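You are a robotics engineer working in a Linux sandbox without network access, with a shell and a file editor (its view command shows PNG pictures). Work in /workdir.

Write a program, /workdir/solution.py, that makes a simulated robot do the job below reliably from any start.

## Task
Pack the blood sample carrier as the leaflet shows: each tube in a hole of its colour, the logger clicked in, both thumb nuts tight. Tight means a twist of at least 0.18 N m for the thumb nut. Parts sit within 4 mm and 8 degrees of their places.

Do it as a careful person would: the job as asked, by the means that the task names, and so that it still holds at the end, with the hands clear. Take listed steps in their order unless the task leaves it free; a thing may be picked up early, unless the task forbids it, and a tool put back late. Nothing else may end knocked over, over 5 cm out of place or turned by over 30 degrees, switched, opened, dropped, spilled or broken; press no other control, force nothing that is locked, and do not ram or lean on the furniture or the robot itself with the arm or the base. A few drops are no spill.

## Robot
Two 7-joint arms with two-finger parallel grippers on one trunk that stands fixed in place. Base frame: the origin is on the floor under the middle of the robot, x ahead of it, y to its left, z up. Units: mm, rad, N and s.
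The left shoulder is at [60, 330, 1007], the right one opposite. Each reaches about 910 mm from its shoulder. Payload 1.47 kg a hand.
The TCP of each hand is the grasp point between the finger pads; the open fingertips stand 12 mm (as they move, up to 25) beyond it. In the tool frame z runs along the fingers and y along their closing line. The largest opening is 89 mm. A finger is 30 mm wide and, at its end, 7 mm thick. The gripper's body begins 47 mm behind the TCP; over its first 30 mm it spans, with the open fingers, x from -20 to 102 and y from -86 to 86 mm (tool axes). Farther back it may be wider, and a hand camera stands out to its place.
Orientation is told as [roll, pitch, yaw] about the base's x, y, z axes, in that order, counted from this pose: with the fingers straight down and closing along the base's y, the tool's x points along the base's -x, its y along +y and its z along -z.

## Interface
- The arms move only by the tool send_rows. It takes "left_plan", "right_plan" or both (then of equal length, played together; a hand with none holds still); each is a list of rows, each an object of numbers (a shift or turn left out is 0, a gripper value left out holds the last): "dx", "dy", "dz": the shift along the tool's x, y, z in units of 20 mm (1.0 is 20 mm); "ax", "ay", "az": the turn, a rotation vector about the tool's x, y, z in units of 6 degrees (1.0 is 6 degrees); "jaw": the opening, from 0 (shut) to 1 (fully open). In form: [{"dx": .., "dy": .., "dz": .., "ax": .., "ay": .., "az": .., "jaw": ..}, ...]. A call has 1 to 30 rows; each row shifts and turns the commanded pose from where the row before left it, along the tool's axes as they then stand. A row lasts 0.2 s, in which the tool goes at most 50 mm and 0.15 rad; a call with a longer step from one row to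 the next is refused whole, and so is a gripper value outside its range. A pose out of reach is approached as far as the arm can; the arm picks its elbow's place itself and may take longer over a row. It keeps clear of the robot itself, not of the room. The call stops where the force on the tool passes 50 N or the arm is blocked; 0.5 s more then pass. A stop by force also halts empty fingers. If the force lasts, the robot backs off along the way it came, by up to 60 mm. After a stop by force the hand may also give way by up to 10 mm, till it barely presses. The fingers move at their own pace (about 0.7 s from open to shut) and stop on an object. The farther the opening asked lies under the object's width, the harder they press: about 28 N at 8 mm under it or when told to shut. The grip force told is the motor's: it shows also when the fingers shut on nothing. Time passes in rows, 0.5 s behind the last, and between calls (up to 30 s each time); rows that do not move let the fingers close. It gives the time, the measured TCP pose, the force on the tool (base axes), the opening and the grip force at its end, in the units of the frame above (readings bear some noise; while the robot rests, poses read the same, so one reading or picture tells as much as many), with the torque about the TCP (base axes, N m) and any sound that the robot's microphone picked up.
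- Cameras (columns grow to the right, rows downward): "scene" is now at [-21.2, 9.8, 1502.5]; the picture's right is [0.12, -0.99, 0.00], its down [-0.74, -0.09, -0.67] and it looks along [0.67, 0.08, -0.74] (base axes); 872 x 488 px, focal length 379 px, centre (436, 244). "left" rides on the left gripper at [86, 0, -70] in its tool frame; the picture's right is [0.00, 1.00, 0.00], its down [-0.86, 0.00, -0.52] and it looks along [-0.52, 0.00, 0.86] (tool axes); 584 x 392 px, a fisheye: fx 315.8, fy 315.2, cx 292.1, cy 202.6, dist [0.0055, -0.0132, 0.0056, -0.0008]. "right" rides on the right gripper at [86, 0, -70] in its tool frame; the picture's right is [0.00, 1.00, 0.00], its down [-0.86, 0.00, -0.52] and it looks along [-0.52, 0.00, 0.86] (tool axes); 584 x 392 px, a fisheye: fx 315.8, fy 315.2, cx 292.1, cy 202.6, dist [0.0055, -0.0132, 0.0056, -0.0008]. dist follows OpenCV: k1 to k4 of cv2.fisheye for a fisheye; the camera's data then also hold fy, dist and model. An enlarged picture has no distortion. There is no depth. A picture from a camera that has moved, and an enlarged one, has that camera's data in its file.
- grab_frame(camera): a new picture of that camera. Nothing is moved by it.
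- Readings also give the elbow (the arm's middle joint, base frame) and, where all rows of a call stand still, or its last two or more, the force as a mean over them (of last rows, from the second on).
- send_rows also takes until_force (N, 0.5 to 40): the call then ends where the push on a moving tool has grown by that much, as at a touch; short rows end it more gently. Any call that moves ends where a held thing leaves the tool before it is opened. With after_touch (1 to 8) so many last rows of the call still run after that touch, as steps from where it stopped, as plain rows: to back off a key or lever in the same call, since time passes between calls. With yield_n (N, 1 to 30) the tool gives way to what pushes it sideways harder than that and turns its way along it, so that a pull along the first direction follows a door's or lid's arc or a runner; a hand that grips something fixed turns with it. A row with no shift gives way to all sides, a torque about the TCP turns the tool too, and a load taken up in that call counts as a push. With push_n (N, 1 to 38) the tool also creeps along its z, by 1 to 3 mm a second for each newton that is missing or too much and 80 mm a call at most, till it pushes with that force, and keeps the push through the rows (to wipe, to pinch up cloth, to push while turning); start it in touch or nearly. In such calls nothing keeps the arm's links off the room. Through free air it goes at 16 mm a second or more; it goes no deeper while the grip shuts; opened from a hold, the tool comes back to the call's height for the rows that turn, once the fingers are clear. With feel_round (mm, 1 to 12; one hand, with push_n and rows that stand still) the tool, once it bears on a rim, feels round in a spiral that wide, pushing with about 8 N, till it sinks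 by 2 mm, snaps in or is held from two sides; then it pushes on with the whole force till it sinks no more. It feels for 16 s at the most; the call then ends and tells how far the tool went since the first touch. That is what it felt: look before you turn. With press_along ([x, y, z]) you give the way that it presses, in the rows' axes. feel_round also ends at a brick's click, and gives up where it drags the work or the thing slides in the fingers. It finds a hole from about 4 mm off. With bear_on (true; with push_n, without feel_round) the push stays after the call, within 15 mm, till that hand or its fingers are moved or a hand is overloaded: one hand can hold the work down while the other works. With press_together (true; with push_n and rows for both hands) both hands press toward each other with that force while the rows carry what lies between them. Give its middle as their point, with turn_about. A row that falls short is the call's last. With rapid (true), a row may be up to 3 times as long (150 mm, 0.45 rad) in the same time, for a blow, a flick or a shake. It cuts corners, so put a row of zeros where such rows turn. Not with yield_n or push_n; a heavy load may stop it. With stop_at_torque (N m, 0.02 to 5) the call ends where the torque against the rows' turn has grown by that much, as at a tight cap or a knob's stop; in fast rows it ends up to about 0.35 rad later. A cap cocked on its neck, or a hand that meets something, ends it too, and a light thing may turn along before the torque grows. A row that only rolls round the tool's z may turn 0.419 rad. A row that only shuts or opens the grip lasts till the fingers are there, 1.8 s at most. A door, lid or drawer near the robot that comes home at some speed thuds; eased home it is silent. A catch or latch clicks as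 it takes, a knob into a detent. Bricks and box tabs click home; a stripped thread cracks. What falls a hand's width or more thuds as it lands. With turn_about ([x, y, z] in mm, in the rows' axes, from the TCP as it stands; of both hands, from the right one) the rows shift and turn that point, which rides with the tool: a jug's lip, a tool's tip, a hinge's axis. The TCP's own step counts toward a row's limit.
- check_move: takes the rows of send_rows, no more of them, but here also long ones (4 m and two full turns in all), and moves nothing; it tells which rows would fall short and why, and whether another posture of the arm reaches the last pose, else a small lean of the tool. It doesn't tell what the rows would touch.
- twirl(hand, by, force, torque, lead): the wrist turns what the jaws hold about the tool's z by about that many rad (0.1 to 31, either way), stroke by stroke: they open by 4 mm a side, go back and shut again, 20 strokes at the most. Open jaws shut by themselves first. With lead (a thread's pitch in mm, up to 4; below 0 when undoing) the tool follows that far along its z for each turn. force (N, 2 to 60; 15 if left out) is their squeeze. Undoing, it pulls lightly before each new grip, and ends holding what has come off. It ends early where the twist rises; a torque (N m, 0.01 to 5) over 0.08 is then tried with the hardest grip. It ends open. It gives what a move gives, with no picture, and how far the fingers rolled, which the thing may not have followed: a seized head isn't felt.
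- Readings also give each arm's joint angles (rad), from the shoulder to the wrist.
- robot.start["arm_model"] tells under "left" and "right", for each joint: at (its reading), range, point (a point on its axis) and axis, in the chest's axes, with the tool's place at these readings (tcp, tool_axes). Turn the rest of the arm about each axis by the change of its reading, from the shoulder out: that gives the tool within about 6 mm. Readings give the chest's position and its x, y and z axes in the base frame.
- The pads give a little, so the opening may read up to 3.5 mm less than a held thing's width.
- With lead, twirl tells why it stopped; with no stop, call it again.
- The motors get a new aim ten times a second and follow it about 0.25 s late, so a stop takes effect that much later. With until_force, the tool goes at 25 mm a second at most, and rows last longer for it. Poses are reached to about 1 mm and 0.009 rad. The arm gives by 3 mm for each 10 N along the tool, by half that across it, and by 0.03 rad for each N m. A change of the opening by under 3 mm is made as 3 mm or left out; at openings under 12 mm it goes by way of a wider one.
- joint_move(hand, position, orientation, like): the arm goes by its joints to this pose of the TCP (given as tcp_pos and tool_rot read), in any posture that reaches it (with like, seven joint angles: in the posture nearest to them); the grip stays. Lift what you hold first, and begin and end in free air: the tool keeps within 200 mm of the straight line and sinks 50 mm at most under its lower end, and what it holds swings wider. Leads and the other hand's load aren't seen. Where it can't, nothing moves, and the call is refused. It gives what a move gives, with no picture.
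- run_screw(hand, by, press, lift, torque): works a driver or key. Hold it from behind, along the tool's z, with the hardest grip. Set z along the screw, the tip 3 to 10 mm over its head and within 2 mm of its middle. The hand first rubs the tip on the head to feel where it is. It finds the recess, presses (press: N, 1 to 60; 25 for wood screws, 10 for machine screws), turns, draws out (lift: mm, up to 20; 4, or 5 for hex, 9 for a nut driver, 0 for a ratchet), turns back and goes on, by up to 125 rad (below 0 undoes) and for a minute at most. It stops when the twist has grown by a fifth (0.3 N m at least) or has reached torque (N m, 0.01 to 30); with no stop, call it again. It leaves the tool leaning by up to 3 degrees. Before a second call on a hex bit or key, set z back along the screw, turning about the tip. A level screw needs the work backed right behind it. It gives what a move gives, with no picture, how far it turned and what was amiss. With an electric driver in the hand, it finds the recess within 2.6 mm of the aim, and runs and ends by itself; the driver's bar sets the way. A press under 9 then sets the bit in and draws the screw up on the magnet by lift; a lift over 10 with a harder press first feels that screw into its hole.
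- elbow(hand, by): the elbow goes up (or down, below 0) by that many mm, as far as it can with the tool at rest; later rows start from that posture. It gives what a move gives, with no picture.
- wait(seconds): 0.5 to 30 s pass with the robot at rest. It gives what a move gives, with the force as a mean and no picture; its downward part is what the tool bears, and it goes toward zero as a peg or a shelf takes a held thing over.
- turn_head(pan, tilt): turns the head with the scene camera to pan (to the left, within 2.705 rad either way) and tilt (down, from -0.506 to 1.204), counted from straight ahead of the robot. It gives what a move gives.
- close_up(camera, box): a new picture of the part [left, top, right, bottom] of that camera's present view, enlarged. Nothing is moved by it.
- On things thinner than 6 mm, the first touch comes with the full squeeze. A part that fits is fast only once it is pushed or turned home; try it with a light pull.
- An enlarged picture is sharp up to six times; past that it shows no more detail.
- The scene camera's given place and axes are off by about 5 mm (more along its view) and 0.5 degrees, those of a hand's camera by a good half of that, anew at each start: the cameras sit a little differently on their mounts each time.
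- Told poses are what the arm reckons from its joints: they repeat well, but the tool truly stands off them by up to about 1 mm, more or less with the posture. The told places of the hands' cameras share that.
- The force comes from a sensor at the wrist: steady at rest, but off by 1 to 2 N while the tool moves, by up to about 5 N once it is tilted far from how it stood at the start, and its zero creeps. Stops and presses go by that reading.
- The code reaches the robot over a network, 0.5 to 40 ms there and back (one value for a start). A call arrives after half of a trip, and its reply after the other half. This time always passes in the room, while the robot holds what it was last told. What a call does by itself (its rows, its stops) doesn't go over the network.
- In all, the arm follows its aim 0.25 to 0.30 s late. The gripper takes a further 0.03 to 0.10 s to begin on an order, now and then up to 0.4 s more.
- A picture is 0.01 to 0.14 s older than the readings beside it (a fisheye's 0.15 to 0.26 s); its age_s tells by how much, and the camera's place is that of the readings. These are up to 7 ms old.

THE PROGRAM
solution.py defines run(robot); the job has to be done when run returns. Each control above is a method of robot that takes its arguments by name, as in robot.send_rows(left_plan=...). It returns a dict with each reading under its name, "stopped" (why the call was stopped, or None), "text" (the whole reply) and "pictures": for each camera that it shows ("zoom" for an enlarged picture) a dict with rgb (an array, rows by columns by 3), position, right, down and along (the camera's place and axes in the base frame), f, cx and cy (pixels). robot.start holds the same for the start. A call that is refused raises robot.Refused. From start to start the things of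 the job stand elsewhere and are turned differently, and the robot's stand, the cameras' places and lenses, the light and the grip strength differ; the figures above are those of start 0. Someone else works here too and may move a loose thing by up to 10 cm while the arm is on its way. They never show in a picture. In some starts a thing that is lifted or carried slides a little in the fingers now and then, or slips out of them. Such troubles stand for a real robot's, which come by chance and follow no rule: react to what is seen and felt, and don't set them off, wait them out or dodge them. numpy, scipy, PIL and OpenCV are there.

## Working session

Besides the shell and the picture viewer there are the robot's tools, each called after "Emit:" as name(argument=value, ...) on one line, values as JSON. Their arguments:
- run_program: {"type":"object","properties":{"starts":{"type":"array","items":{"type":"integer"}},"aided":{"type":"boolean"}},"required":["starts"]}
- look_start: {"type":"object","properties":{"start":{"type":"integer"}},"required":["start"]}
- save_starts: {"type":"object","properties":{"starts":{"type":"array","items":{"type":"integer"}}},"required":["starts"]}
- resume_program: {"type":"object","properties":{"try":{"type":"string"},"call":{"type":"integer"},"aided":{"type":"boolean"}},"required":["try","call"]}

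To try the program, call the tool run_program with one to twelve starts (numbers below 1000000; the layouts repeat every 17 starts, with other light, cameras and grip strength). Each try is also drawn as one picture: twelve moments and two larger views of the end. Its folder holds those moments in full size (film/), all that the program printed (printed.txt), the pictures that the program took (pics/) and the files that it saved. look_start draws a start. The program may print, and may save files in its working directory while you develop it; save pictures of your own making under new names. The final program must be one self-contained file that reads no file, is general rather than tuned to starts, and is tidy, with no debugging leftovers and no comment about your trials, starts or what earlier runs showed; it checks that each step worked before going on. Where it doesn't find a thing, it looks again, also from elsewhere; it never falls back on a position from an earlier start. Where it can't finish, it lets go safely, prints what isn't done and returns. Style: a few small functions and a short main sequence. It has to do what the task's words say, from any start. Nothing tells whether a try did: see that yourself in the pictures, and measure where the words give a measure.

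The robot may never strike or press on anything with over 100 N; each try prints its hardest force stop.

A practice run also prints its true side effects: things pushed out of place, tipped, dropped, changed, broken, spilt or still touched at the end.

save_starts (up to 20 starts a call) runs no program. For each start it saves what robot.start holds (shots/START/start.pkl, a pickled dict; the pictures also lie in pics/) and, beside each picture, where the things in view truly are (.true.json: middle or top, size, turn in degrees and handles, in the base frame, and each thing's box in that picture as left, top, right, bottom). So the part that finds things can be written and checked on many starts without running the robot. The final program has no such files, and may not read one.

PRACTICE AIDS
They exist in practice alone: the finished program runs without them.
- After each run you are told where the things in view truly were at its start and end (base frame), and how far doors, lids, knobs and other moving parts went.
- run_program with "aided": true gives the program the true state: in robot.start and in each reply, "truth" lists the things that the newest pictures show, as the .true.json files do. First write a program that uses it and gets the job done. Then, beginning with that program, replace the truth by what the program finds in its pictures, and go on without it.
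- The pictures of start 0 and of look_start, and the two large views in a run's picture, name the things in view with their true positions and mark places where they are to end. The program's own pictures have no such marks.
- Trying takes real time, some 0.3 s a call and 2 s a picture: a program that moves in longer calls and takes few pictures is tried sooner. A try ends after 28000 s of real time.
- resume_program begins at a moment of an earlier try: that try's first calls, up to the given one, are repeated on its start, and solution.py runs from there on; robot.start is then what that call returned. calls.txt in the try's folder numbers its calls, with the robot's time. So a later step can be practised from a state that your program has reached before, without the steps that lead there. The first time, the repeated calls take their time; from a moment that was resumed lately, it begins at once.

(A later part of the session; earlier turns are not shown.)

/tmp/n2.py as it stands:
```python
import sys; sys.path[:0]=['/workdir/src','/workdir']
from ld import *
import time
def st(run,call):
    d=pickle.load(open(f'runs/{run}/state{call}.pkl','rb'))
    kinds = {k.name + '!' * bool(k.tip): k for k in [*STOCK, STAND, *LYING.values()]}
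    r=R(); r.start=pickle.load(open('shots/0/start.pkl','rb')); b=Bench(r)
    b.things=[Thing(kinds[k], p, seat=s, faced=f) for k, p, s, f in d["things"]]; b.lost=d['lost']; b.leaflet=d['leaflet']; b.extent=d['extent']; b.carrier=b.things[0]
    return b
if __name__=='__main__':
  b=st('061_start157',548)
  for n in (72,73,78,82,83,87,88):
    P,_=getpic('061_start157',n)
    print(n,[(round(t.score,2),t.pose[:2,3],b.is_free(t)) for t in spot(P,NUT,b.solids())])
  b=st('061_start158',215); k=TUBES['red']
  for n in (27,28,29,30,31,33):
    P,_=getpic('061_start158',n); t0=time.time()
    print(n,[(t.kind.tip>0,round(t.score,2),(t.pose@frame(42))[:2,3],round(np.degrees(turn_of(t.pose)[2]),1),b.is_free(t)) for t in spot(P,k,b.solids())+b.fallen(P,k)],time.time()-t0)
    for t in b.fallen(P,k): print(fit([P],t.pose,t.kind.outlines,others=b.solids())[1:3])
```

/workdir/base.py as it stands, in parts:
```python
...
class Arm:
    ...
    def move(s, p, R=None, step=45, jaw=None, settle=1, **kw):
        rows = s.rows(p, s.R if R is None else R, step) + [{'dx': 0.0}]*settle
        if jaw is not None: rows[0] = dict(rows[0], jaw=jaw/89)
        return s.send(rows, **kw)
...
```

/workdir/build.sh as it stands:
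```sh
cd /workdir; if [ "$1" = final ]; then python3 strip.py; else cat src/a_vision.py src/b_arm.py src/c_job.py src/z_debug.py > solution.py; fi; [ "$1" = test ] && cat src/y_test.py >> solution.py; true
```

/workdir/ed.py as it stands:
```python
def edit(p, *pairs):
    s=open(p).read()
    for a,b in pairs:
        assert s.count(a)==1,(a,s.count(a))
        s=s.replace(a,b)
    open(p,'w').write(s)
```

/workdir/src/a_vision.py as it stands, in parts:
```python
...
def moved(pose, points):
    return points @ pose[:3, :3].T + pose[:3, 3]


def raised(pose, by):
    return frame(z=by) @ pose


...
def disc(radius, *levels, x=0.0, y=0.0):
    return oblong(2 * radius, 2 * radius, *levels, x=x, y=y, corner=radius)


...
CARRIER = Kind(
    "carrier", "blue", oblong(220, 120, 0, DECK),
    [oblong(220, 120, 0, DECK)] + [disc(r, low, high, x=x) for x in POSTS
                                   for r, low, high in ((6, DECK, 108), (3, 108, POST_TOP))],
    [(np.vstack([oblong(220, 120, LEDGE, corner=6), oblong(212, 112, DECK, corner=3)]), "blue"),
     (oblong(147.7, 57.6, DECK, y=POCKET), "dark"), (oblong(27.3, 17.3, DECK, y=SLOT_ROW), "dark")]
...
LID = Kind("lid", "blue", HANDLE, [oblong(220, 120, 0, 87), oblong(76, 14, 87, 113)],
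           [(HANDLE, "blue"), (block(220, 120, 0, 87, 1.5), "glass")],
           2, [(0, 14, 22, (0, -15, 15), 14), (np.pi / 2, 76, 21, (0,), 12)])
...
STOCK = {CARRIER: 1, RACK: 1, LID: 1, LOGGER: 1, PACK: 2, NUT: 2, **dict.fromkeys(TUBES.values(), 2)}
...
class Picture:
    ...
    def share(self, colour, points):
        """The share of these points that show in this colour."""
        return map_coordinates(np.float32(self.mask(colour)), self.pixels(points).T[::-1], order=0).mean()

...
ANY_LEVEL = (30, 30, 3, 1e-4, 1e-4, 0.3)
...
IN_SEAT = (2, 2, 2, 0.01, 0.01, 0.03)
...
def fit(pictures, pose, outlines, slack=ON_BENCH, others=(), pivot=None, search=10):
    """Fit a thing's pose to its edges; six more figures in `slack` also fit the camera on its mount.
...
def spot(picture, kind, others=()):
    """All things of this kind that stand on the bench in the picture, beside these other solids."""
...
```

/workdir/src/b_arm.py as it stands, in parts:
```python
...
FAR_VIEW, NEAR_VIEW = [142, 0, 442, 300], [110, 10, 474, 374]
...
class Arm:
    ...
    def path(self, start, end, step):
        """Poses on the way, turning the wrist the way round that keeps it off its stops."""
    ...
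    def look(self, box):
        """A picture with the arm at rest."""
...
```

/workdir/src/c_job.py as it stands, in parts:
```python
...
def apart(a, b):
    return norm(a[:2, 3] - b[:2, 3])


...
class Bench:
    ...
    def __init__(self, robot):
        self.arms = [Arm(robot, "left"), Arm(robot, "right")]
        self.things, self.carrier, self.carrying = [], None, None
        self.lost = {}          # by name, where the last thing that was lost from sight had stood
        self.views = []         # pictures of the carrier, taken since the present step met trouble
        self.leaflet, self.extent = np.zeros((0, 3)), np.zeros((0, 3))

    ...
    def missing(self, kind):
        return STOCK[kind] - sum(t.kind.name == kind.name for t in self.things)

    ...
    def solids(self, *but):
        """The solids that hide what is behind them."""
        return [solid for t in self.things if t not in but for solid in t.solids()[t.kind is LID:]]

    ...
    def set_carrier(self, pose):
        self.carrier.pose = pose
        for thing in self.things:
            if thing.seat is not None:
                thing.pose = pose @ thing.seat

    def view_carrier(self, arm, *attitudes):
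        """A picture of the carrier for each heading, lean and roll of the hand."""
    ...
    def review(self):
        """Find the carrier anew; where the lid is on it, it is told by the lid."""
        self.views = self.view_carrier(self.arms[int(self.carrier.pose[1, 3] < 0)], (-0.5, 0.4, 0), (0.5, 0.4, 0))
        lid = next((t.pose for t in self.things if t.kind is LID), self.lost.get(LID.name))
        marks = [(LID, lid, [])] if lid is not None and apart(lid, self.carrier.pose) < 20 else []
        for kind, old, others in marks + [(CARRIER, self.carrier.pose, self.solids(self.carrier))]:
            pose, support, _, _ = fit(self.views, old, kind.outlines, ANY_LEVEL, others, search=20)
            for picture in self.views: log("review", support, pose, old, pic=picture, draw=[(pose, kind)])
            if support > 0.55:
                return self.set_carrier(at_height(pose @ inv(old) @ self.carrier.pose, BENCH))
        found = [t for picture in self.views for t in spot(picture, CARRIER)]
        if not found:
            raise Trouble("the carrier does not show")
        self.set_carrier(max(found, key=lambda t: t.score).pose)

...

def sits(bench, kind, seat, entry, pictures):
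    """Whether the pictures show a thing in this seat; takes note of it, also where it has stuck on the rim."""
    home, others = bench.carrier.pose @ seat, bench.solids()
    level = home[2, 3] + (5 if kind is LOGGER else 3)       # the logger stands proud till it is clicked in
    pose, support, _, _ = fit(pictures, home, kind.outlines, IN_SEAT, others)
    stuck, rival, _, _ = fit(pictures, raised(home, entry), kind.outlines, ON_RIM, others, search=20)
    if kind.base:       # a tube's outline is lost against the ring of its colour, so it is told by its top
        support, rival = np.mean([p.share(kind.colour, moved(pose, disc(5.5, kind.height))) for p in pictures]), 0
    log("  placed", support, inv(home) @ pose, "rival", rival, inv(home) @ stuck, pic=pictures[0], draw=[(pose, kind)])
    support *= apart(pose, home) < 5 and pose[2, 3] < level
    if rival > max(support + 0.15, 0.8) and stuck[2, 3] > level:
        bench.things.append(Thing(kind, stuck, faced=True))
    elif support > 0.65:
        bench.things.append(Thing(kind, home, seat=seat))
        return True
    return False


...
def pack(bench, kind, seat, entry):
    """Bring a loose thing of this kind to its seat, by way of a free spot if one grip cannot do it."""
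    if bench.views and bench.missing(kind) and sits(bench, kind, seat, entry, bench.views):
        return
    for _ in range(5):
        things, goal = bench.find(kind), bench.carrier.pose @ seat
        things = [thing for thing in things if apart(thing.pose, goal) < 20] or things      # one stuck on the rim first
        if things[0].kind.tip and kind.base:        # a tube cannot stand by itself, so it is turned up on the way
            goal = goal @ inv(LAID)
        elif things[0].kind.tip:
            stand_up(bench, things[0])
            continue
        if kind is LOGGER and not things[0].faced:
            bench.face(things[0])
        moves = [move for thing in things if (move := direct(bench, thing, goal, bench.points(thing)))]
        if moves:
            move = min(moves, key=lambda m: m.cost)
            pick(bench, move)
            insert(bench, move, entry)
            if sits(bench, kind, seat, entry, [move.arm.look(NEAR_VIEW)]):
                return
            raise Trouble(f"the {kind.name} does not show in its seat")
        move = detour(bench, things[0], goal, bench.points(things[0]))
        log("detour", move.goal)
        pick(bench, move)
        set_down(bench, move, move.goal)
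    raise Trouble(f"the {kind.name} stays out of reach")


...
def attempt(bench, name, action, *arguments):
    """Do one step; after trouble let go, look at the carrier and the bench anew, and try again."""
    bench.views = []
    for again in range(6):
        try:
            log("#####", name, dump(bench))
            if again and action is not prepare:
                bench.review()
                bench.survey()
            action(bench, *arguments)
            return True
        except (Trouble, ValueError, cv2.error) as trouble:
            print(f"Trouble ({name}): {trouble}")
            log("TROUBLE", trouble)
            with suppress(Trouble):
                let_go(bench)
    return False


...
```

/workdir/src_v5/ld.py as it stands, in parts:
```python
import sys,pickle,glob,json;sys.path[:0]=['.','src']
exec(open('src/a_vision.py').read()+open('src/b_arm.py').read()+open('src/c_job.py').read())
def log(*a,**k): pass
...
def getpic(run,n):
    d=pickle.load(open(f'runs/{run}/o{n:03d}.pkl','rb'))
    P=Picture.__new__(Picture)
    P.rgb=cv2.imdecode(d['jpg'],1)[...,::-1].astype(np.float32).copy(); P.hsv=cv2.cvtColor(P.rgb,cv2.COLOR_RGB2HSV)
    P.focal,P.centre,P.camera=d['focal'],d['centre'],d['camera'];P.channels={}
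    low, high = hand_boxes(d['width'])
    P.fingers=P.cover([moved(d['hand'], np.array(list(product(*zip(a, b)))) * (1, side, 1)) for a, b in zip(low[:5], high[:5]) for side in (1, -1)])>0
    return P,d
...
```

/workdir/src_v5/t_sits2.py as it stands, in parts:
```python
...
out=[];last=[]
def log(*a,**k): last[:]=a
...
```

View /workdir/m.png

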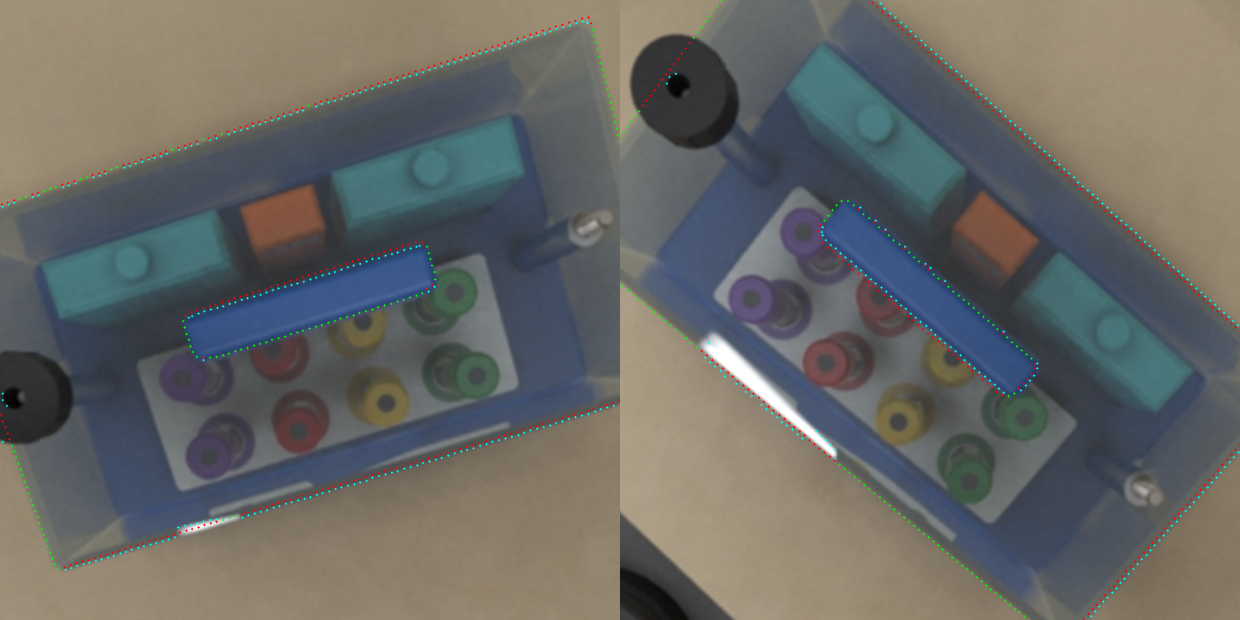

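```bash
cd /workdir && grep -n "views" src/c_job.py src/t_sits2.py && python3 - <<'E'
from ed import edit
edit('src/c_job.py',
('''        self.views = []         # pictures of the carrier, taken since the present step met trouble
''','''        self.view = None        # a picture of the carrier, taken since the present step met trouble
'''),
('''        self.views = self.view_carrier(self.arms[int(self.carrier.pose[1, 3] < 0)], (-0.5, 0.4, 0), (0.5, 0.4, 0))
''','''        views = self.view_carrier(self.arms[int(self.carrier.pose[1, 3] < 0)], (-0.5, 0.4, 0), (0.5, 0.4, 0))
'''),
('''            pose, support, _, _ = fit(self.views, old, kind.outlines, ANY_LEVEL, others, search=20)
            for picture in self.views: log("review", support, pose, old, pic=picture, draw=[(pose, kind)])
''','''            fits = {view: fit([view], old, kind.outlines, ANY_LEVEL, others, search=20) for view in views}
            self.view, (pose, support, _, _) = max(fits.items(), key=lambda item: item[1][1])
            for picture in views: log("review", fits[picture][1], fits[picture][0], old, pic=picture, draw=[(fits[picture][0], kind)])
'''),
('''            if support > 0.55:
                return self.set_carrier(''','''            if support > 0.65:
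                return self.set_carrier('''),
('''        found = [t for picture in self.views for t in spot(picture, CARRIER)]''','''        found = [t for view in views for t in spot(view, CARRIER)]'''),
('''def sits(bench, kind, seat, entry, pictures):
    """Whether the pictures show a thing''','''def sits(bench, kind, seat, entry, picture):
    """Whether the picture shows a thing'''),
('''fit(pictures, home, kind.outlines, IN_SEAT, others)''','''fit([picture], home, kind.outlines, IN_SEAT, others)'''),
('''fit(pictures, raised(home, entry),''','''fit([picture], raised(home, entry),'''),
('''np.mean([p.share(kind.colour, moved(pose, disc(5.5, kind.height))) for p in pictures]), 0''','''picture.share(kind.colour, moved(pose, disc(5.5, kind.height))), 0'''),
('''inv(home) @ stuck, pic=pictures[0]''','''inv(home) @ stuck, pic=picture'''),
('''    if bench.views and bench.missing(kind) and sits(bench, kind, seat, entry, bench.views):''','''    if bench.view and bench.missing(kind) and sits(bench, kind, seat, entry, bench.view):'''),
('''entry, [move.arm.look(NEAR_VIEW)]):''','''entry, move.arm.look(NEAR_VIEW)):'''),
('''    bench.views = []
''','''    bench.view = None
'''))
E
cat > /tmp/n4.py <<'E'
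import sys; sys.path[:0]=['/workdir/src','/workdir','/tmp']
from n2 import *
import re
# per-view review fits over all runs
K={k.name:k for k in STOCK}
for f in sorted(glob.glob('runs/0[4-6]*/log.txt')):
    run=f.split('/')[1]; last=None; out=[]
    for l in open(f):
        if l.startswith('#####'): last=int(l.split()[-1])
        m=re.match(r'review (\S+) .*#(\d+)',l)
        if m and last is not None and len(out)<6:
            try: b=st(run,last); P,d=getpic(run,int(m[2]))
            except Exception as e: continue
            k=K[d['draw'][0][1]]; lid=[t for t in b.things if t.kind is LID and t.seat is not None]
            pose,s,v,_=fit([P],d['draw'][0][0],k.outlines,ANY_LEVEL,[] if k is LID else b.solids(b.carrier),search=20)
            out.append(f"{k.name[0]}{'*'*len(lid)}:{m[1]}>{s:.2f}")
    if out: print(run,*out)
E
python3 /tmp/n4.py
```

```text
src/c_job.py:40:        self.views = []         # pictures of the carrier, taken since the present step met trouble
src/c_job.py:163:        self.views = self.view_carrier(self.arms[int(self.carrier.pose[1, 3] < 0)], (-0.5, 0.4, 0), (0.5, 0.4, 0))
src/c_job.py:167:            pose, support, _, _ = fit(self.views, old, kind.outlines, ANY_LEVEL, others, search=20)
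src/c_job.py:168:            for picture in self.views: log("review", support, pose, old, pic=picture, draw=[(pose, kind)])
src/c_job.py:171:        found = [t for picture in self.views for t in spot(picture, CARRIER)]
src/c_job.py:177:        """Find how the hand's camera truly sits, from several views of the carrier that both arms then agree on."""
src/c_job.py:191:        views, attitudes = [], ((0, 0.9), (np.pi, -0.25))
src/c_job.py:196:                views.append((arm.strain(view) + abs(askew), arm, view, side))
src/c_job.py:197:        for _, arm, view, side in sorted(views, key=lambda v: v[0])[:3]:
src/c_job.py:414:    if bench.views and bench.missing(kind) and sits(bench, kind, seat, entry, bench.views):
src/c_job.py:610:    bench.views = []
056_start133 c:0.98>0.99 c:0.98>0.98
056_start137 c:0.98>0.98 c:0.98>0.98 c:0.98>0.98 c:0.98>0.98 c:0.98>0.98 c:0.98>0.98
056_start140 c:0.98>0.98 c:0.98>0.98
056_start141 c:0.99>0.98 c:0.99>0.99
056_start142 l*:0.61>0.80 l*:0.61>0.84
056_start143 c:0.98>0.98 c:0.98>0.99 c:0.99>0.98 c:0.99>0.99
058_start144 c:0.98>0.98 c:0.98>0.98 c:0.54>0.62 c:0.54>0.60 c:0.42>0.60 c:0.42>0.59
058_start148 c:0.98>0.98 c:0.98>0.99 c:0.96>0.96 c:0.96>0.97 c:0.96>0.97 c:0.96>0.97
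058_start149 c:0.97>0.97 c:0.97>0.98 c:0.97>0.97 c:0.97>0.98 c:0.97>0.98 c:0.97>0.98
058_start150 c:0.98>0.99 c:0.98>0.98
058_start151 c:0.99>0.98 c:0.99>0.99 c:0.98>0.98 c:0.98>0.99 l*:0.74>0.82 l*:0.74>0.95
060_start149 l*:0.86>0.87 l*:0.86>0.85
061_start156 c:0.98>0.98 c:0.98>0.98
061_start157 l*:0.59>0.85 l*:0.59>0.89 l*:0.56>0.85 l*:0.56>0.85 l*:0.58>0.85 l*:0.58>0.86
061_start158 c:0.98>0.99 c:0.98>0.98 c:0.98>0.98 c:0.98>0.98 c:0.88>0.98 c:0.88>0.98
061_start161 c:0.99>0.99 c:0.99>0.99
061_start163 c:0.98>0.98 c:0.98>0.98
```

```bash
cd /workdir && python3 - <<'E'
from ed import edit
edit('src/c_job.py',('''            if support > 0.65:
                return self.set_carrier(''','''            if support > 0.68:
                return self.set_carrier('''))
E
python3 dropt.py 061_start157 548 17 9 'bench.review(); bench.survey()'
```

```text
(no output)
```

Emit:
resume_program(try="061_start157", call=548)

```text
start 157: the program ran to its end; ended at 1205 s after 197 calls; force stops 0; side effects: none; picture: runs/064_start157/film.png
truly, at the start (base frame, mm): sample carrier middle [665.0, -26.0, 803.0], turned -84.0 degrees; white tube rack middle [551.0, 216.0, 761.0], turned 82.0 degrees; carrier lid middle [676.0, -331.0, 796.0], turned 95.0 degrees; purple sample tube middle [718.0, 261.0, 788.0], turned -115.0 degrees; purple sample tube middle [735.0, 208.0, 788.0], turned -115.0 degrees; red sample tube middle [752.0, 333.0, 788.0], turned -65.0 degrees; red sample tube middle [769.0, 281.0, 788.0], turned -65.0 degrees; yellow sample tube middle [701.0, 225.0, 788.0], turned -140.0 degrees; yellow sample tube middle [786.0, 317.0, 788.0], turned -140.0 degrees; green sample tube middle [735.0, 297.0, 788.0], turned -90.0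 degrees; green sample tube middle [752.0, 245.0, 788.0], turned -90.0 degrees; cool pack middle [543.0, -398.0, 784.0], turned 125.0 degrees; cool pack middle [537.0, -251.0, 784.0], turned -178.0 degrees; temperature logger middle [527.0, 38.0, 782.0], turned -93.0 degrees; thumb nut middle [561.0, -185.0, 749.0], turned -64.0 degrees; thumb nut middle [787.0, 84.0, 749.0], turned -7.0 degrees
truly, at the end (base frame, mm): sample carrier middle [662.0, -25.0, 803.0], turned -85.0 degrees; white tube rack middle [640.0, -27.0, 773.0], turned -85.0 degrees; carrier lid middle [663.0, -25.0, 822.0], turned 95.0 degrees; purple sample tube middle [649.0, 23.0, 802.0], turned -137.0 degrees; purple sample tube middle [621.0, 20.0, 802.0], turned -79.0 degrees; red sample tube middle [624.0, -12.0, 802.0], turned -82.0 degrees; red sample tube middle [653.0, -10.0, 802.0], turned -119.0 degrees; yellow sample tube middle [627.0, -44.0, 802.0], turned -135.0 degrees; yellow sample tube middle [656.0, -41.0, 802.0], turned 135.0 degrees; green sample tube middle [659.0, -73.0, 802.0], turned -175.0 degrees; green sample tube middle [630.0, -76.0, 802.0], turned -82.0 degrees; cool pack middle [691.0, 32.0, 796.0], turned 95.0 degrees; cool pack middle [701.0, -74.0, 796.0], turned 95.0 degrees; temperature logger middle [696.0, -22.0, 794.0], turned -85.0 degrees; thumb nut middle [654.0, 69.0, 860.0], turned -57.0 degrees; thumb nut middle [670.0, -119.0, 860.0], turned -1.0 degrees
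```

```bash
cd /workdir && cut -c1-200 runs/064_start157/log.txt | grep -v "stroke 6"
```

```text
review 0.87 <662.2 -24.8 765.0|0.0 0.0 -85.0> <664.4 -26.1 766.0|0.0 0.0 -84.2> #1
review 0.88 <663.8 -25.3 765.8|0.0 0.0 -85.0> <664.4 -26.1 766.0|0.0 0.0 -84.2> #2
found thumb nut 0 0.86 <736.5 155.2 740.0|-0.0 0.0 0.6> 
survey #3
survey #4
survey #5
survey #6
##### put on a thumb nut 578 
== thumb nut left 3.47 width 28 lean 20.00 drop 0 [-0.1 0.1 -0.2 1.7 0.1 1.2 -0.4] 
  at thumb nut 0.79 <735.6 155.6 740.0|-0.0 -0.0 -89.4> #7
  at thumb nut 0.90 <735.7 155.5 740.0|-0.0 -0.0 -89.4> #8
  gripped 27.60 24.90 <-0.1 0.4 0.1|0.1 -0.2 0.1> 
  held 1.00 <-0.2 0.1 0.3|-0.0 -0.1 -0.0> carrier 0.60 <662.1 -25.2 740.0|0.0 0.0 -84.6> #9
    gap [0.1 0.4 7.8] [0.000 0.003 -0.002] [-0.7, 0.8, 3.1] 
    gap [-0.6 0.4 6.6] [0.002 0.004 -0.001] [-0.5, 0.5, 0.3] 
   >> 795.50 ['the left tool went since the first touch: [-0.6, 0.3, -0.3]', 'stopped in row 3 (left hand): it sank and bears again, or is held from two sides; the commanded pose is now the measured o
    gap [-1.5 0.1 -0.8] [-0.018 -0.011 -0.001] [0.5, 0.1, 0.4] 
  placed 1.00 <-0.3 -1.1 0.4|-0.1 0.0 0.1> rival 1.00 <-0.4 -1.4 2.0|-3.0 3.3 -0.6> #10
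##### tighten a thumb nut 611 
stroke left 0.00 67.97 -115.38 
  nut 0.97 <652.9 68.5 857.0|0.0 0.0 -85.0> <655.6 68.4 857.0|0.0 0.0 -85.0> #11
  stroke 28 0.37 111.00 [2.1 -1.0] [-0.8 -0.6] [652.0 69.7] 
##### tighten a thumb nut 679 
stroke right 0.00 110.71 -72.64 
  nut 0.95 <670.4 -118.5 857.0|0.0 0.0 -85.0> <671.9 -118.9 857.0|0.0 0.0 -85.0> #12
  stroke 28 0.34 111.00 [-1.3 -0.8] [0.1 -0.2] [668.6 -118.1] 
```

```bash
cd /workdir && grep "#####" runs/061_start165/log.txt | tr '\n' ';'; C=$(grep "##### put in a green" runs/061_start165/log.txt | head -1 | awk '{print $NF}'); echo $C; python3 dropt.py 061_start165 $C 9 6 'topple(bench, LOGGER, 1)
topple(bench, PACK, 1, which=int(bench.loose(PACK)[1].pose[0,3] < 700))
fumble(bench, TUBES["green"], (0, 0.7, 0), 12, 0, (570, 300))
bench.review(); bench.survey()'
```

```text
##### look over the bench 0 ;##### make the thumb nuts reachable 76 ;##### put in the rack 76 ;##### put in a purple tube 108 ;##### put in a purple tube 138 ;##### put in a red tube 168 ;##### put in a red tube 198 ;##### put in a yellow tube 228 ;##### put in a yellow tube 258 ;##### put in a green tube 288 ;##### put in a green tube 318 ;##### put in a cool pack 348 ;##### put in a cool pack 378 ;##### put in the logger 408 ;##### click the logger in 442 ;##### put on the lid 447 ;##### put on a thumb nut 479 ;##### put on a thumb nut 511 ;##### tighten a thumb nut 541 ;##### tighten a thumb nut 606 ;288
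```

Emit:
resume_program(try="061_start165", call=288)

```text
start 165: the program ran to its end; ended at 1503 s after 932 calls; force stops 0; side effects: sc pack1 on the floor; picture: runs/065_start165/film.png
truly, at the start (base frame, mm): sample carrier middle [660.0, 27.0, 803.0], turned -91.0 degrees; white tube rack middle [549.0, 295.0, 761.0], turned -91.0 degrees; carrier lid middle [753.0, -288.0, 796.0], turned 148.0 degrees; purple sample tube middle [661.0, 255.0, 788.0], turned -79.0 degrees; purple sample tube middle [706.0, 222.0, 788.0], turned -79.0 degrees; red sample tube middle [646.0, 333.0, 788.0], turned -29.0 degrees; red sample tube middle [691.0, 301.0, 788.0], turned -29.0 degrees; yellow sample tube middle [669.0, 215.0, 788.0], turned -104.0 degrees; yellow sample tube middle [684.0, 340.0, 788.0], turned -104.0 degrees; green sample tube middle [654.0, 294.0, 788.0], turned -54.0 degrees; green sample tube middle [699.0, 262.0, 788.0], turned -54.0 degrees; cool pack middle [797.0, 126.0, 784.0], turned -96.0 degrees; cool pack middle [546.0, -140.0, 784.0], turned -140.0 degrees; temperature logger middle [563.0, 147.0, 782.0], turned -75.0 degrees; thumb nut middle [522.0, -245.0, 749.0], turned -57.0 degrees; thumb nut middle [550.0, 59.0, 749.0], turned -142.0 degrees
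truly, at the end (base frame, mm): sample carrier middle [660.0, 27.0, 803.0], turned -91.0 degrees; white tube rack middle [637.0, 28.0, 773.0], turned -91.0 degrees; carrier lid middle [753.0, -288.0, 796.0], turned 148.0 degrees; purple sample tube middle [651.0, 76.0, 802.0], turned -109.0 degrees; purple sample tube middle [623.0, 76.0, 802.0], turned -80.0 degrees; red sample tube middle [651.0, 44.0, 802.0], turned -121.0 degrees; red sample tube middle [623.0, 43.0, 802.0], turned -25.0 degrees; yellow sample tube middle [622.0, 11.0, 802.0], turned -106.0 degrees; yellow sample tube middle [651.0, 12.0, 802.0], turned 166.0 degrees; green sample tube middle [651.0, -21.0, 802.0], turned -8.0 degrees; green sample tube middle [622.0, -21.0, 802.0], turned -43.0 degrees; cool pack middle [695.0, 80.0, 796.0], turned -90.0 degrees; cool pack middle [686.0, -90.0, 10.0], turned -81.0 degrees; temperature logger middle [526.0, 138.0, 748.0], turned -73.0 degrees; thumb nut middle [522.0, -245.0, 749.0], turned -57.0 degrees; thumb nut middle [550.0, 59.0, 749.0], turned -142.0 degrees
Trouble (put in a cool pack): stopped in row 3 (left hand): the held thing left the tool; the commanded pose is now the measured one
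Trouble (put in a cool pack): no cool pack found
Trouble (put in a cool pack): no cool pack found
Trouble (put in a cool pack): no cool pack found
Trouble (put in a cool pack): no cool pack found
Trouble (put in a cool pack): no cool pack found
Trouble (put in a cool pack): no cool pack found
```

```bash
cd /workdir && cut -c1-170 runs/065_start165/log.txt | grep -v "stroke 6\|survey\|  at \|review"
```

```text
topple 0.00 
== logger left 0.00 width 26 lean 0.00 drop 0 [0.5 0.6 0.1 1.4 -0.1 1.1 0.6] 
  gripped 25.80 24.90 <0.0 -0.1 -0.5|-0.0 -0.0 -0.1> 
    gap [0.3 0.6 0.2] [-0.000 -0.003 -0.003] [0.1, 0.1, 1.0] 
    gap [0.3 0.6 0.2] [-0.000 -0.003 -0.003] [0.1, 0.1, 1.0] 
topple 0.00 
== cool pack right 0.00 width 64 lean 0.00 drop 0 [-0.3 0.1 -0.0 1.7 0.1 1.2 -0.4] 
  gripped 63.90 26.30 <-0.0 -0.1 -0.1|-0.2 0.2 0.1> 
    gap [0.6 0.2 -0.7] [-0.001 -0.001 0.004] [-0.1, -0.6, 0.6] 
    gap [0.6 0.2 -0.7] [-0.001 -0.001 0.004] [-0.1, -0.6, 0.6] 
== green tube left 0.80 width 16 lean 0.00 drop 0 [0.2 0.1 -0.5 1.7 0.1 1.2 -0.4] 
  gripped 16.00 25.00 <-0.1 0.1 -0.3|0.2 0.1 0.2> 
found logger 1.57 0.91 <565.5 149.0 740.0|-0.0 0.0 -163.3> 
found cool pack 1.57 0.93 <558.8 -156.7 740.0|-0.0 0.0 131.6> 
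found green tube 1.57 0.66 <518.6 301.7 740.0|0.0 0.0 0.2> 
##### put in a green tube 384 
detour <520.0 220.0 740.0|0.0 0.0 90.0> 
== green tube left 1.69 width 15 lean 0.00 drop 0 [0.2 0.1 -0.6 1.7 0.1 1.2 -0.4] 
  gripped 12.20 17.10 <0.2 0.1 0.1|-0.2 -0.0 -0.1> 
    gap [-0.2 0.1 0.0] [0.000 0.002 -0.001] [0.3, 0.0, -0.1] 
    gap [-0.2 0.1 0.0] [0.000 0.002 -0.001] [0.3, 0.0, -0.1] 
== green tube left 7.65 width 15 lean 30.00 drop 0 [0.7 0.1 -0.6 2.2 0.1 0.9 1.7] 
  gripped 16.00 28.30 <0.2 0.3 -0.1|-0.1 -0.1 -0.0> 
  held 0.28 <0.1 -0.2 -0.2|0.0 -4.5 -0.0> carrier 1.00 <659.8 27.8 740.0|-0.0 0.0 -90.6> #17
    gap [-0.1 0.2 29.5] [-0.003 0.004 0.008] [0.3, 0.2, 0.0] 
    gap [0.6 -0.4 0.9] [-0.002 0.001 0.008] [-1.2, 1.1, 4.6] 
  placed 1.00 <-0.0 -0.1 0.7|-0.1 -0.1 0.0> rival 0 <5.5 -0.4 60.6|1.9 -1.9 -1.7> #18
##### put in a green tube 439 
== green tube left 3.33 width 16 lean 5.00 drop 17 [1.2 0.8 -0.6 1.6 -0.8 0.8 1.9] 
  gripped 16.00 26.00 <-0.3 -0.1 0.2|-0.1 0.0 -0.0> 
  held 0.96 <0.5 -0.4 -0.9|0.1 0.6 0.0> carrier 0.96 <659.3 27.0 740.0|-0.0 0.0 -90.5> #21
    gap [0.3 0.7 29.9] [0.004 -0.000 -0.001] [0.5, 0.0, -0.2] 
    gap [-0.1 -0.1 16.9] [0.004 -0.000 -0.001] [0.5, 0.1, 0.0] 
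  placed 1.00 <-0.0 -1.5 -0.1|0.1 -0.0 -0.1> rival 0 <1.0 -0.3 34.8|0.9 2.4 -0.2> #22
##### put in a cool pack 469 
recover <540.0 -160.0 740.0|-35.2 -84.9 -35.2> <540.0 -160.0 740.0|-35.2 -84.9 -35.2> 
== cool pack right 6.29 width 64 lean 30.00 drop 0 [-0.3 0.1 -0.1 1.7 0.1 1.3 -0.4] 
  gripped 63.90 26.10 <-0.2 -0.3 0.3|-0.2 0.0 0.1> 
    gap [-0.0 0.7 -0.4] [-0.001 0.001 -0.000] [-0.2, -0.7, 1.0] 
    gap [-0.0 0.7 -0.4] [-0.001 0.001 -0.000] [-0.2, -0.7, 1.0] 
found cool pack 0 0.88 <532.2 -152.9 740.0|0.0 0.0 45.3> 
== cool pack left 1.34 width 64 lean 10.00 drop 0 [-0.1 0.0 -0.3 1.7 0.1 1.2 -0.4] 
  gripped 63.90 26.50 <-0.2 -0.5 0.5|0.1 -0.1 -0.1> 
   >> 696.40 ['stopped in row 3 (left hand): the held thing left the tool; the commanded pose is now the measured one'] 
TROUBLE stopped in row 3 (left hand): the held thing left the tool; the commanded pose is now the measured one 
   >> 697.40 ['heard: thud, thud'] 
##### put in a cool pack 534 
  placed 0.51 <-3.9 0.1 1.2|-0.0 -0.4 0.1> rival 0.36 <0.4 -1.2 18.5|1.9 0.0 0.2> #37
== cool pack left 3.25 width 64 lean 20.00 drop 0 [-0.1 0.1 -0.3 1.7 0.1 1.2 -0.4] 
  gripped 63.90 27.00 <0.1 0.1 0.2|-0.1 0.1 0.3> 
  held 0.95 <0.8 -0.7 -0.3|0.2 -0.7 -0.1> carrier 0.93 <659.7 26.9 740.0|-0.0 0.0 -90.5> #54
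    gap [-0.1 0.5 16.0] [0.000 -0.002 0.005] [0.2, 0.5, -1.0] 
    gap [0.3 0.0 0.8] [0.001 -0.002 0.005] [-0.9, 0.5, 2.8] 
  placed 1.00 <-0.0 0.7 0.9|0.2 -0.1 0.3> rival 1.00 <-0.0 0.9 1.0|0.4 -0.1 0.3> #55
##### put in a cool pack 660 
TROUBLE no cool pack found 
##### put in a cool pack 728 
  placed 0.50 <3.2 -0.1 1.0|0.0 0.3 0.2> rival 0.47 <-0.7 -1.3 18.0|2.0 -0.7 -0.1> #76
TROUBLE no cool pack found 
##### put in a cool pack 826 
  placed 0.55 <3.3 -0.1 0.9|0.0 0.3 -0.0> rival 0.41 <-0.6 -1.2 18.1|2.2 -0.7 -0.1> #97
TROUBLE no cool pack found 
##### put in a cool pack 924 
  placed 0.45 <0.0 0.5 0.1|-0.1 0.0 -0.3> rival 0.50 <-2.0 -1.3 15.9|1.3 -3.1 -0.8> #118
TROUBLE no cool pack found 
##### put in a cool pack 1022 
  placed 0.51 <3.1 -0.2 1.0|0.0 0.3 0.1> rival 0.46 <-0.7 -1.2 18.0|2.2 -0.8 -0.1> #139
TROUBLE no cool pack found 
##### put in a cool pack 1120 
  placed 0.61 <0.1 0.4 0.1|-0.1 0.0 -0.1> rival 0.58 <-1.9 -1.2 17.0|1.6 -3.4 -0.7> #160
TROUBLE no cool pack found 
```

```bash
cd /workdir && for f in runs/0[1-6]*/log.txt; do awk -v r=$(echo $f | cut -d/ -f2) '/^== /{k=$2" "$3" "$4; st="pick"} /gripped/{st="gripped"} /  held /{st="held"} /gap/{st="gap"} /left the tool/&&/>>/{print r, k, st, $2, ($0~/thud/?"thud":""), $0~/row [0-9]+/ ? substr($0, match($0,/row [0-9]+/), 6):""}' $f; done; ls runs | wc -l; cat src/t_sits2.py; cat /tmp/r.py
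```

```text
013_start12 rack left 2.79 gripped 107.10  row 5 
015_start12 rack left 2.80 gripped 106.10  row 3 
023_start27 thumb nut right gap 922.40  row 3 
023_start27 thumb nut right gap 999.30  row 2 
023_start27 thumb nut right gap 1049.90  row 1 
023_start27 thumb nut right gap 1075.80  row 10
024_start36 thumb nut left gap 1579.40  row 1 
024_start49 thumb nut right gap 990.10  row 23
040_start113 rack right 3.62 gripped 122.70  row 3 
040_start119 rack left 3.54 gripped 131.30 thud row 3 
045_start121 logger left 3.28 gap 622.30  row 2 
045_start130 purple tube left gripped 154.80  row 5 
046_start121 logger left 3.28 gripped 539.00  row 4 
056_start140 cool pack right gripped 529.90  row 5 
058_start144 cool pack right gripped 530.50  row 5 
058_start148 rack left 2.76 gripped 133.30  row 5 
058_start151 rack left 2.34 gripped 140.80  row 1 
058_start151 purple tube left gripped 324.20  row 5 
061_start156 rack left 4.10 gripped 127.50 thud row 4 
061_start158 red tube left gripped 269.80 thud row 8 
065_start165 cool pack left gripped 696.40  row 3 
146
exec(open('src/ld.py').read())
kinds = {k.name + '!' * bool(k.tip): k for k in [*STOCK, STAND, *LYING.values()]}
out=[];last=[]
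def log(*a,**k): last[:]=a
packs=[s for s in steps() if s[1] is pack]
for run in sys.argv[2:]:
    L=open(f'runs/{run}/log.txt').read().split('\n')
    marks=[(i,int(l.split()[-1])) for i,l in enumerate(L) if l.startswith('#####')]
    for (i,c),(j,c2) in zip(marks,marks[1:]):
        seg=L[i:j]
        if any('TROUBLE' in l for l in seg): continue
        pl=[l for l in seg if l.startswith('  placed')]
        if not pl: continue
        n=int(pl[-1].split('#')[-1]); P,d=getpic(run,n)
        S=pickle.load(open(f'runs/{run}/state{c2}.pkl','rb'))
        things=[Thing(kinds[k],p,seat=s) for k,p,s,f in S['things']]
        car=[t for t in things if t.kind is CARRIER][0]
        me=min((t for t in things if t.kind.name==d['draw'][0][1]),key=lambda t:apart(t.pose,d['draw'][0][0]))
        def ev(kind,seat,entry,but,tag):
            b=Bench.__new__(Bench); b.things=[t for t in things if t is not but]; b.carrier=car; k=len(b.things)
            r=sits(b,kind,seat,entry,[P]); r='sits' if r else 'stuck' if len(b.things)>k else 'none'
            out.append((tag,kind.name,r,last[1],norm(last[2][:3,3]),last[4],last[5][2,3],run,n))
        nseated=sum(t.seat is not None for t in things); e=packs[nseated-1][4]
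        ev(me.kind,me.seat,e,me,'yes')
        ev(me.kind,raised(me.seat,-e),e,me,'high')
        for s in packs[nseated:nseated+2]:
            if (s[2] is NUT)==(me.kind in (NUT,LID)): ev(*s[2:],None,'no')
pickle.dump(out,open(sys.argv[1],'wb'))
import pickle,numpy as np,collections
o=pickle.load(open('/tmp/s1.pkl','rb'))+pickle.load(open('/tmp/s2.pkl','rb'))
for k in sorted({r[1] for r in o}):
    for tag in ('yes','no','high'):
        a=np.array([r[3:7] for r in o if r[:2]==(tag,k)])
        if len(a): print(k,tag,dict(collections.Counter(r[2] for r in o if r[:2]==(tag,k))),'sup',np.percentile(a[:,0],[0,5,50,95,100]).round(2),'shift',a[:,1].max().round(1),'rival',np.percentile(a[:,2],[0,50,100]).round(2))
for r in o:
    if (r[0],r[2]) in (('yes','none'),('yes','stuck'),('no','sits'),('no','stuck')): print(r[:3],np.round(r[3:7],2),r[7:])
```

```bash
cd /workdir && python3 - <<'E'
from ed import edit
edit('src/c_job.py',
('''    if kind.base:       # a tube's outline is lost against the ring of its colour, so it is told by its top
        support, rival = picture.share(kind.colour, moved(pose, disc(5.5, kind.height))), 0
''','''    top = picture.share(kind.colour, moved(pose, disc(5.5, kind.height)))
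    if kind.base:       # a tube's outline is lost against the ring of its colour, so it is told by its top alone
        support, rival = top, 0
'''),
('''inv(home) @ stuck, pic=picture''','''inv(home) @ stuck, top, pic=picture'''))
edit('src/t_sits2.py',('entry,[P])','entry,P)'),('last[5][2,3],run,n','last[5][2,3],last[6],run,n'))
edit('/tmp/r.py',('a=np.array([r[3:7]','a=np.array([r[3:8]'),("'shift',","'top',np.percentile(a[:,4],[0,5,50,95,100]).round(2),'shift',"),('np.round(r[3:7],2),r[7:]','np.round(r[3:8],2),r[8:]'))
E
(python3 src/t_sits2.py /tmp/s1.pkl $(ls runs | grep "^058") & python3 src/t_sits2.py /tmp/s2.pkl $(ls runs | grep "^061\|^056"); wait); python3 /tmp/r.py
```

```text
cool pack yes {'sits': 67} sup [0.93 0.95 1.   1.   1.  ] top [0.81 0.94 1.   1.   1.  ] shift 2.5 rival [0.28 0.99 1.  ]
cool pack no {'none': 136} sup [0.   0.   0.   0.4  0.47] top [0. 0. 0. 0. 0.] shift 5.1 rival [0.   0.03 0.64]
cool pack high {'stuck': 67} sup [0.21 0.27 0.73 0.97 1.  ] top [0.81 0.94 1.   1.   1.  ] shift 19.7 rival [0.93 1.   1.  ]
green tube yes {'sits': 68} sup [0.88 1.   1.   1.   1.  ] top [0.88 1.   1.   1.   1.  ] shift 2.1 rival [0. 0. 0.]
green tube no {'none': 136} sup [0.   0.   0.06 0.31 0.38] top [0.   0.   0.06 0.31 0.38] shift 8.0 rival [0. 0. 0.]
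green tube high {'none': 13, 'sits': 55} sup [0.19 0.42 0.73 1.   1.  ] top [0.19 0.42 0.73 1.   1.  ] shift 6.0 rival [0. 0. 0.]
lid yes {'sits': 31} sup [0.7  0.76 0.92 0.96 0.97] top [0.81 0.81 1.   1.   1.  ] shift 3.0 rival [0.2  0.7  0.98]
lid no {'none': 65} sup [0.04 0.04 0.08 0.14 0.17] top [0.   0.   0.   0.15 0.25] shift 5.7 rival [0.07 0.26 0.6 ]
lid high {'stuck': 24, 'none': 7} sup [0.13 0.15 0.29 0.67 0.67] top [0.94 1.   1.   1.   1.  ] shift 15.9 rival [0.71 0.92 0.98]
logger yes {'sits': 32} sup [0.9  0.94 1.   1.   1.  ] top [1. 1. 1. 1. 1.] shift 2.8 rival [0.79 1.   1.  ]
logger no {'none': 67} sup [0.   0.02 0.09 0.21 0.56] top [0. 0. 0. 0. 0.] shift 5.3 rival [0.07 0.36 0.69]
logger high {'stuck': 32} sup [0.13 0.2  0.42 0.61 0.7 ] top [0.78 0.93 1.   1.   1.  ] shift 2.1 rival [0.95 1.   1.  ]
purple tube yes {'sits': 71} sup [1. 1. 1. 1. 1.] top [1. 1. 1. 1. 1.] shift 4.2 rival [0. 0. 0.]
purple tube no {'none': 108} sup [0.   0.   0.   0.36 0.44] top [0.   0.   0.   0.36 0.44] shift 9.5 rival [0. 0. 0.]
purple tube high {'sits': 47, 'none': 24} sup [0.22 0.33 0.75 1.   1.  ] top [0.22 0.33 0.75 1.   1.  ] shift 5.5 rival [0. 0. 0.]
rack yes {'sits': 35, 'stuck': 1} sup [0.65 0.98 1.   1.   1.  ] top [1. 1. 1. 1. 1.] shift 3.8 rival [0.43 1.   1.  ]
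rack high {'stuck': 36} sup [0.17 0.97 1.   1.   1.  ] top [0.84 1.   1.   1.   1.  ] shift 19.8 rival [0.98 1.   1.  ]
red tube yes {'sits': 69} sup [0.88 1.   1.   1.   1.  ] top [0.88 1.   1.   1.   1.  ] shift 3.3 rival [0. 0. 0.]
red tube no {'none': 141} sup [0.   0.   0.   0.31 0.34] top [0.   0.   0.   0.31 0.34] shift 4.9 rival [0. 0. 0.]
red tube high {'sits': 52, 'none': 17} sup [0.34 0.42 0.88 1.   1.  ] top [0.34 0.42 0.88 1.   1.  ] shift 5.6 rival [0. 0. 0.]
thumb nut yes {'sits': 61} sup [0.84 0.87 0.97 1.   1.  ] top [1. 1. 1. 1. 1.] shift 2.7 rival [0.87 0.98 1.  ]
thumb nut no {'none': 93} sup [0.   0.   0.05 0.27 0.57] top [0.   0.   0.   0.53 0.94] shift 5.0 rival [0.  0.1 0.5]
thumb nut high {'stuck': 61} sup [0.21 0.24 0.93 0.98 1.  ] top [1. 1. 1. 1. 1.] shift 9.6 rival [0.88 0.97 1.  ]
yellow tube yes {'sits': 68} sup [1. 1. 1. 1. 1.] top [1. 1. 1. 1. 1.] shift 1.9 rival [0. 0. 0.]
yellow tube no {'none': 137} sup [0.   0.   0.09 0.31 0.41] top [0.   0.   0.09 0.31 0.41] shift 8.4 rival [0. 0. 0.]
yellow tube high {'none': 16, 'sits': 52} sup [0.38 0.45 0.81 1.   1.  ] top [0.38 0.45 0.81 1.   1.  ] shift 6.6 rival [0. 0. 0.]
('yes', 'rack', 'stuck') [0.65 3.78 1.   9.35 1.  ] ('056_start137', 12)
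```

```bash
cd /workdir && python3 - <<'E'
from ed import edit
edit('src/c_job.py',
('''    support *= apart(pose, home) < 5 and pose[2, 3] < level
''','''    support *= apart(pose, home) < 5 and pose[2, 3] < level and top > 0.5
'''),('    elif support > 0.65:\n','    elif support > 0.62:\n'))
E
for x in "061_start156 127.5" "061_start158 269.8" "058_start148 133.3" "065_start165 696.4" "040_start119 131.3" "058_start151 140.8" "056_start140 529.9"; do set -- $x; echo "== $1"; grep -B4 -m1 " $2" runs/$1/calls.txt | cut -c1-150; done
```

```text
== 061_start156
88 122.0 s send_rows
89 123.3 s send_rows
90 124.9 s send_rows
91 126.2 s send_rows
92 127.5 s send_rows
== 061_start158
208 263.6 s send_rows
209 264.7 s send_rows
210 266.3 s send_rows
211 267.6 s send_rows
212 269.8 s send_rows
== 058_start148
89 127.8 s send_rows
90 128.9 s send_rows
91 130.5 s send_rows
92 131.6 s send_rows
93 133.3 s send_rows
== 065_start165
527 690.7 s send_rows
528 692.6 s send_rows
529 693.7 s send_rows
530 695.3 s send_rows
531 696.4 s send_rows
== 040_start119
88 125.5 s send_rows
89 127.5 s send_rows
90 128.6 s send_rows
91 130.2 s send_rows
92 131.3 s send_rows
== 058_start151
88 135.3 s send_rows
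89 137.3 s send_rows
90 138.7 s send_rows
91 140.3 s send_rows
92 140.8 s send_rows
== 056_start140
412 524.5 s send_rows
413 525.4 s send_rows
414 527.4 s send_rows
415 528.5 s send_rows
416 529.9 s send_rows
```

```bash
cd /workdir && sh build.sh && rm -rf src_v6 && cp -r src src_v6 && timeout 500 python3 src/plan1.py 2>&1 | cut -c1-120 | tail -20
```

```text
0 3s racl10/4 tubl25/4 tubl5/4d17 pacl20/3 pacr25/2 ->(540,-20) pacl20/3 logl20/5d13 lidl40/3 nutl10/1 nutr15/2 Sl10:127
1 3s racr25/6 tubl25/4d8 tubl20/4d17 tubl25/4d8 tubr35/4d8 pacr20/3 pacr10/1 logr15/5d13 lidr10/1 nutr20/2 nutl30/3 Sl15
2 3s racl15/3 tubl15/5d17 tubl20/4d17 tubl25/4d17 pacl5/2 pacl35/4 logl5/3 lidr25/2 nutl5/1 nutl25/2 Sl0:183 Sl25:85
3 3s racl15/4 tubl15/4d17 tubl10/4d17 tubl20/4d17 tubl20/4d17 pacl20/4 pacr20/3 logl25/5d13 lidr25/2 nutl15/2 nutr25/2 S
4 4s nutl20/2 ->(640,160) racl10/3 tubl10/4d17 tubl15/4d17 tubl15/4d17 pacr15/2 pacr10/2 logl30/4d7 lidr10/1 nutr10/2 nu
5 3s racl15/3 tubl10/4d17 tubl15/4d17 tubl20/4d17 pacr25/5d8 pacr20/3 logl25/5d13 lidr20/2 nutl5/1 nutr20/2 Sl0:183 Sr10
6 5s nutl15/2 ->(540,-60) racl10/3 tubl10/4d17 pacl15/4 pacr35/3 ->(540,220) pacl15/3 logl20/5 lidr20/2 nutl0/1 nutl25/2
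7 3s racl20/5 tubl15/4d17 tubl10/4d17 pacl20/4 pacr10/2 logr25/5d7 lidr20/2 nutl15/2 nutr0/1 Sl15:127 Sr0:183
8 5s nutr5/1 ->(600,-260) racr30/6 tubl5/4d17 tubl15/4d17 pacr0/1 pacr0/1 logr15/3 lidr15/2 nutl20/2 nutr10/2 Sl0:183 Sr
9 3s racl10/4 tubl5/4d17 pacl5/1 pacl20/3 logl15/3 lidr30/2 nutl25/2 nutr20/2 Sl0:183 Sl20:113
10 5s racl0/1 ->(560,180) racr15/2 tubl30/4d8 tubl25/4d8 tubl25/4d8 tubl35/4d8 tubl30/4d8 pacr20/4 pacr15/2 logr30/5d7 l
11 4s racr5/4 tubl30/4 tubl15/4d17 tubl20/4d17 tubr35/4d8 pacr15/2 pacr5/1 logr10/4 lidr5/1 nutr5/1 nutr30/2 Sr0:183 Sr0
12 4s racl10/3 tubl5/4d17 pacl10/1 pacl20/3 logl15/4 lidr20/2 nutl15/2 nutl25/2 Sl0:183 Sr0:183
13 3s racl20/3 tubr35/5d8 tubl30/5d17 tubl25/4d17 tubl25/4d8 pacr5/1 pacr5/2 logr0/3 lidr10/1 nutr10/1 nutr10/2 Sr10:141
14 5s nutl25/2 ->(560,140) racl10/2 tubl15/4d17 tubl20/4d17 tubl20/4d17 pacl5/1 pacl15/2 logl10/4 lidr25/2 nutl25/2 nutr
15 5s racl5/2 ->(560,180) racr15/2 tubl25/4d8 tubl20/4d17 tubl25/4d8 tubl20/4d17 tubl30/4d8 tubl25/4d8 pacl30/6d14 pacr1
16 3s racl10/3 tubl10/4d17 tubl10/4d17 pacl15/3 pacl25/7d8 logl20/5d13 lidr40/4 nutl10/1 nutr15/2 Sl5:169 Sl15:113
```

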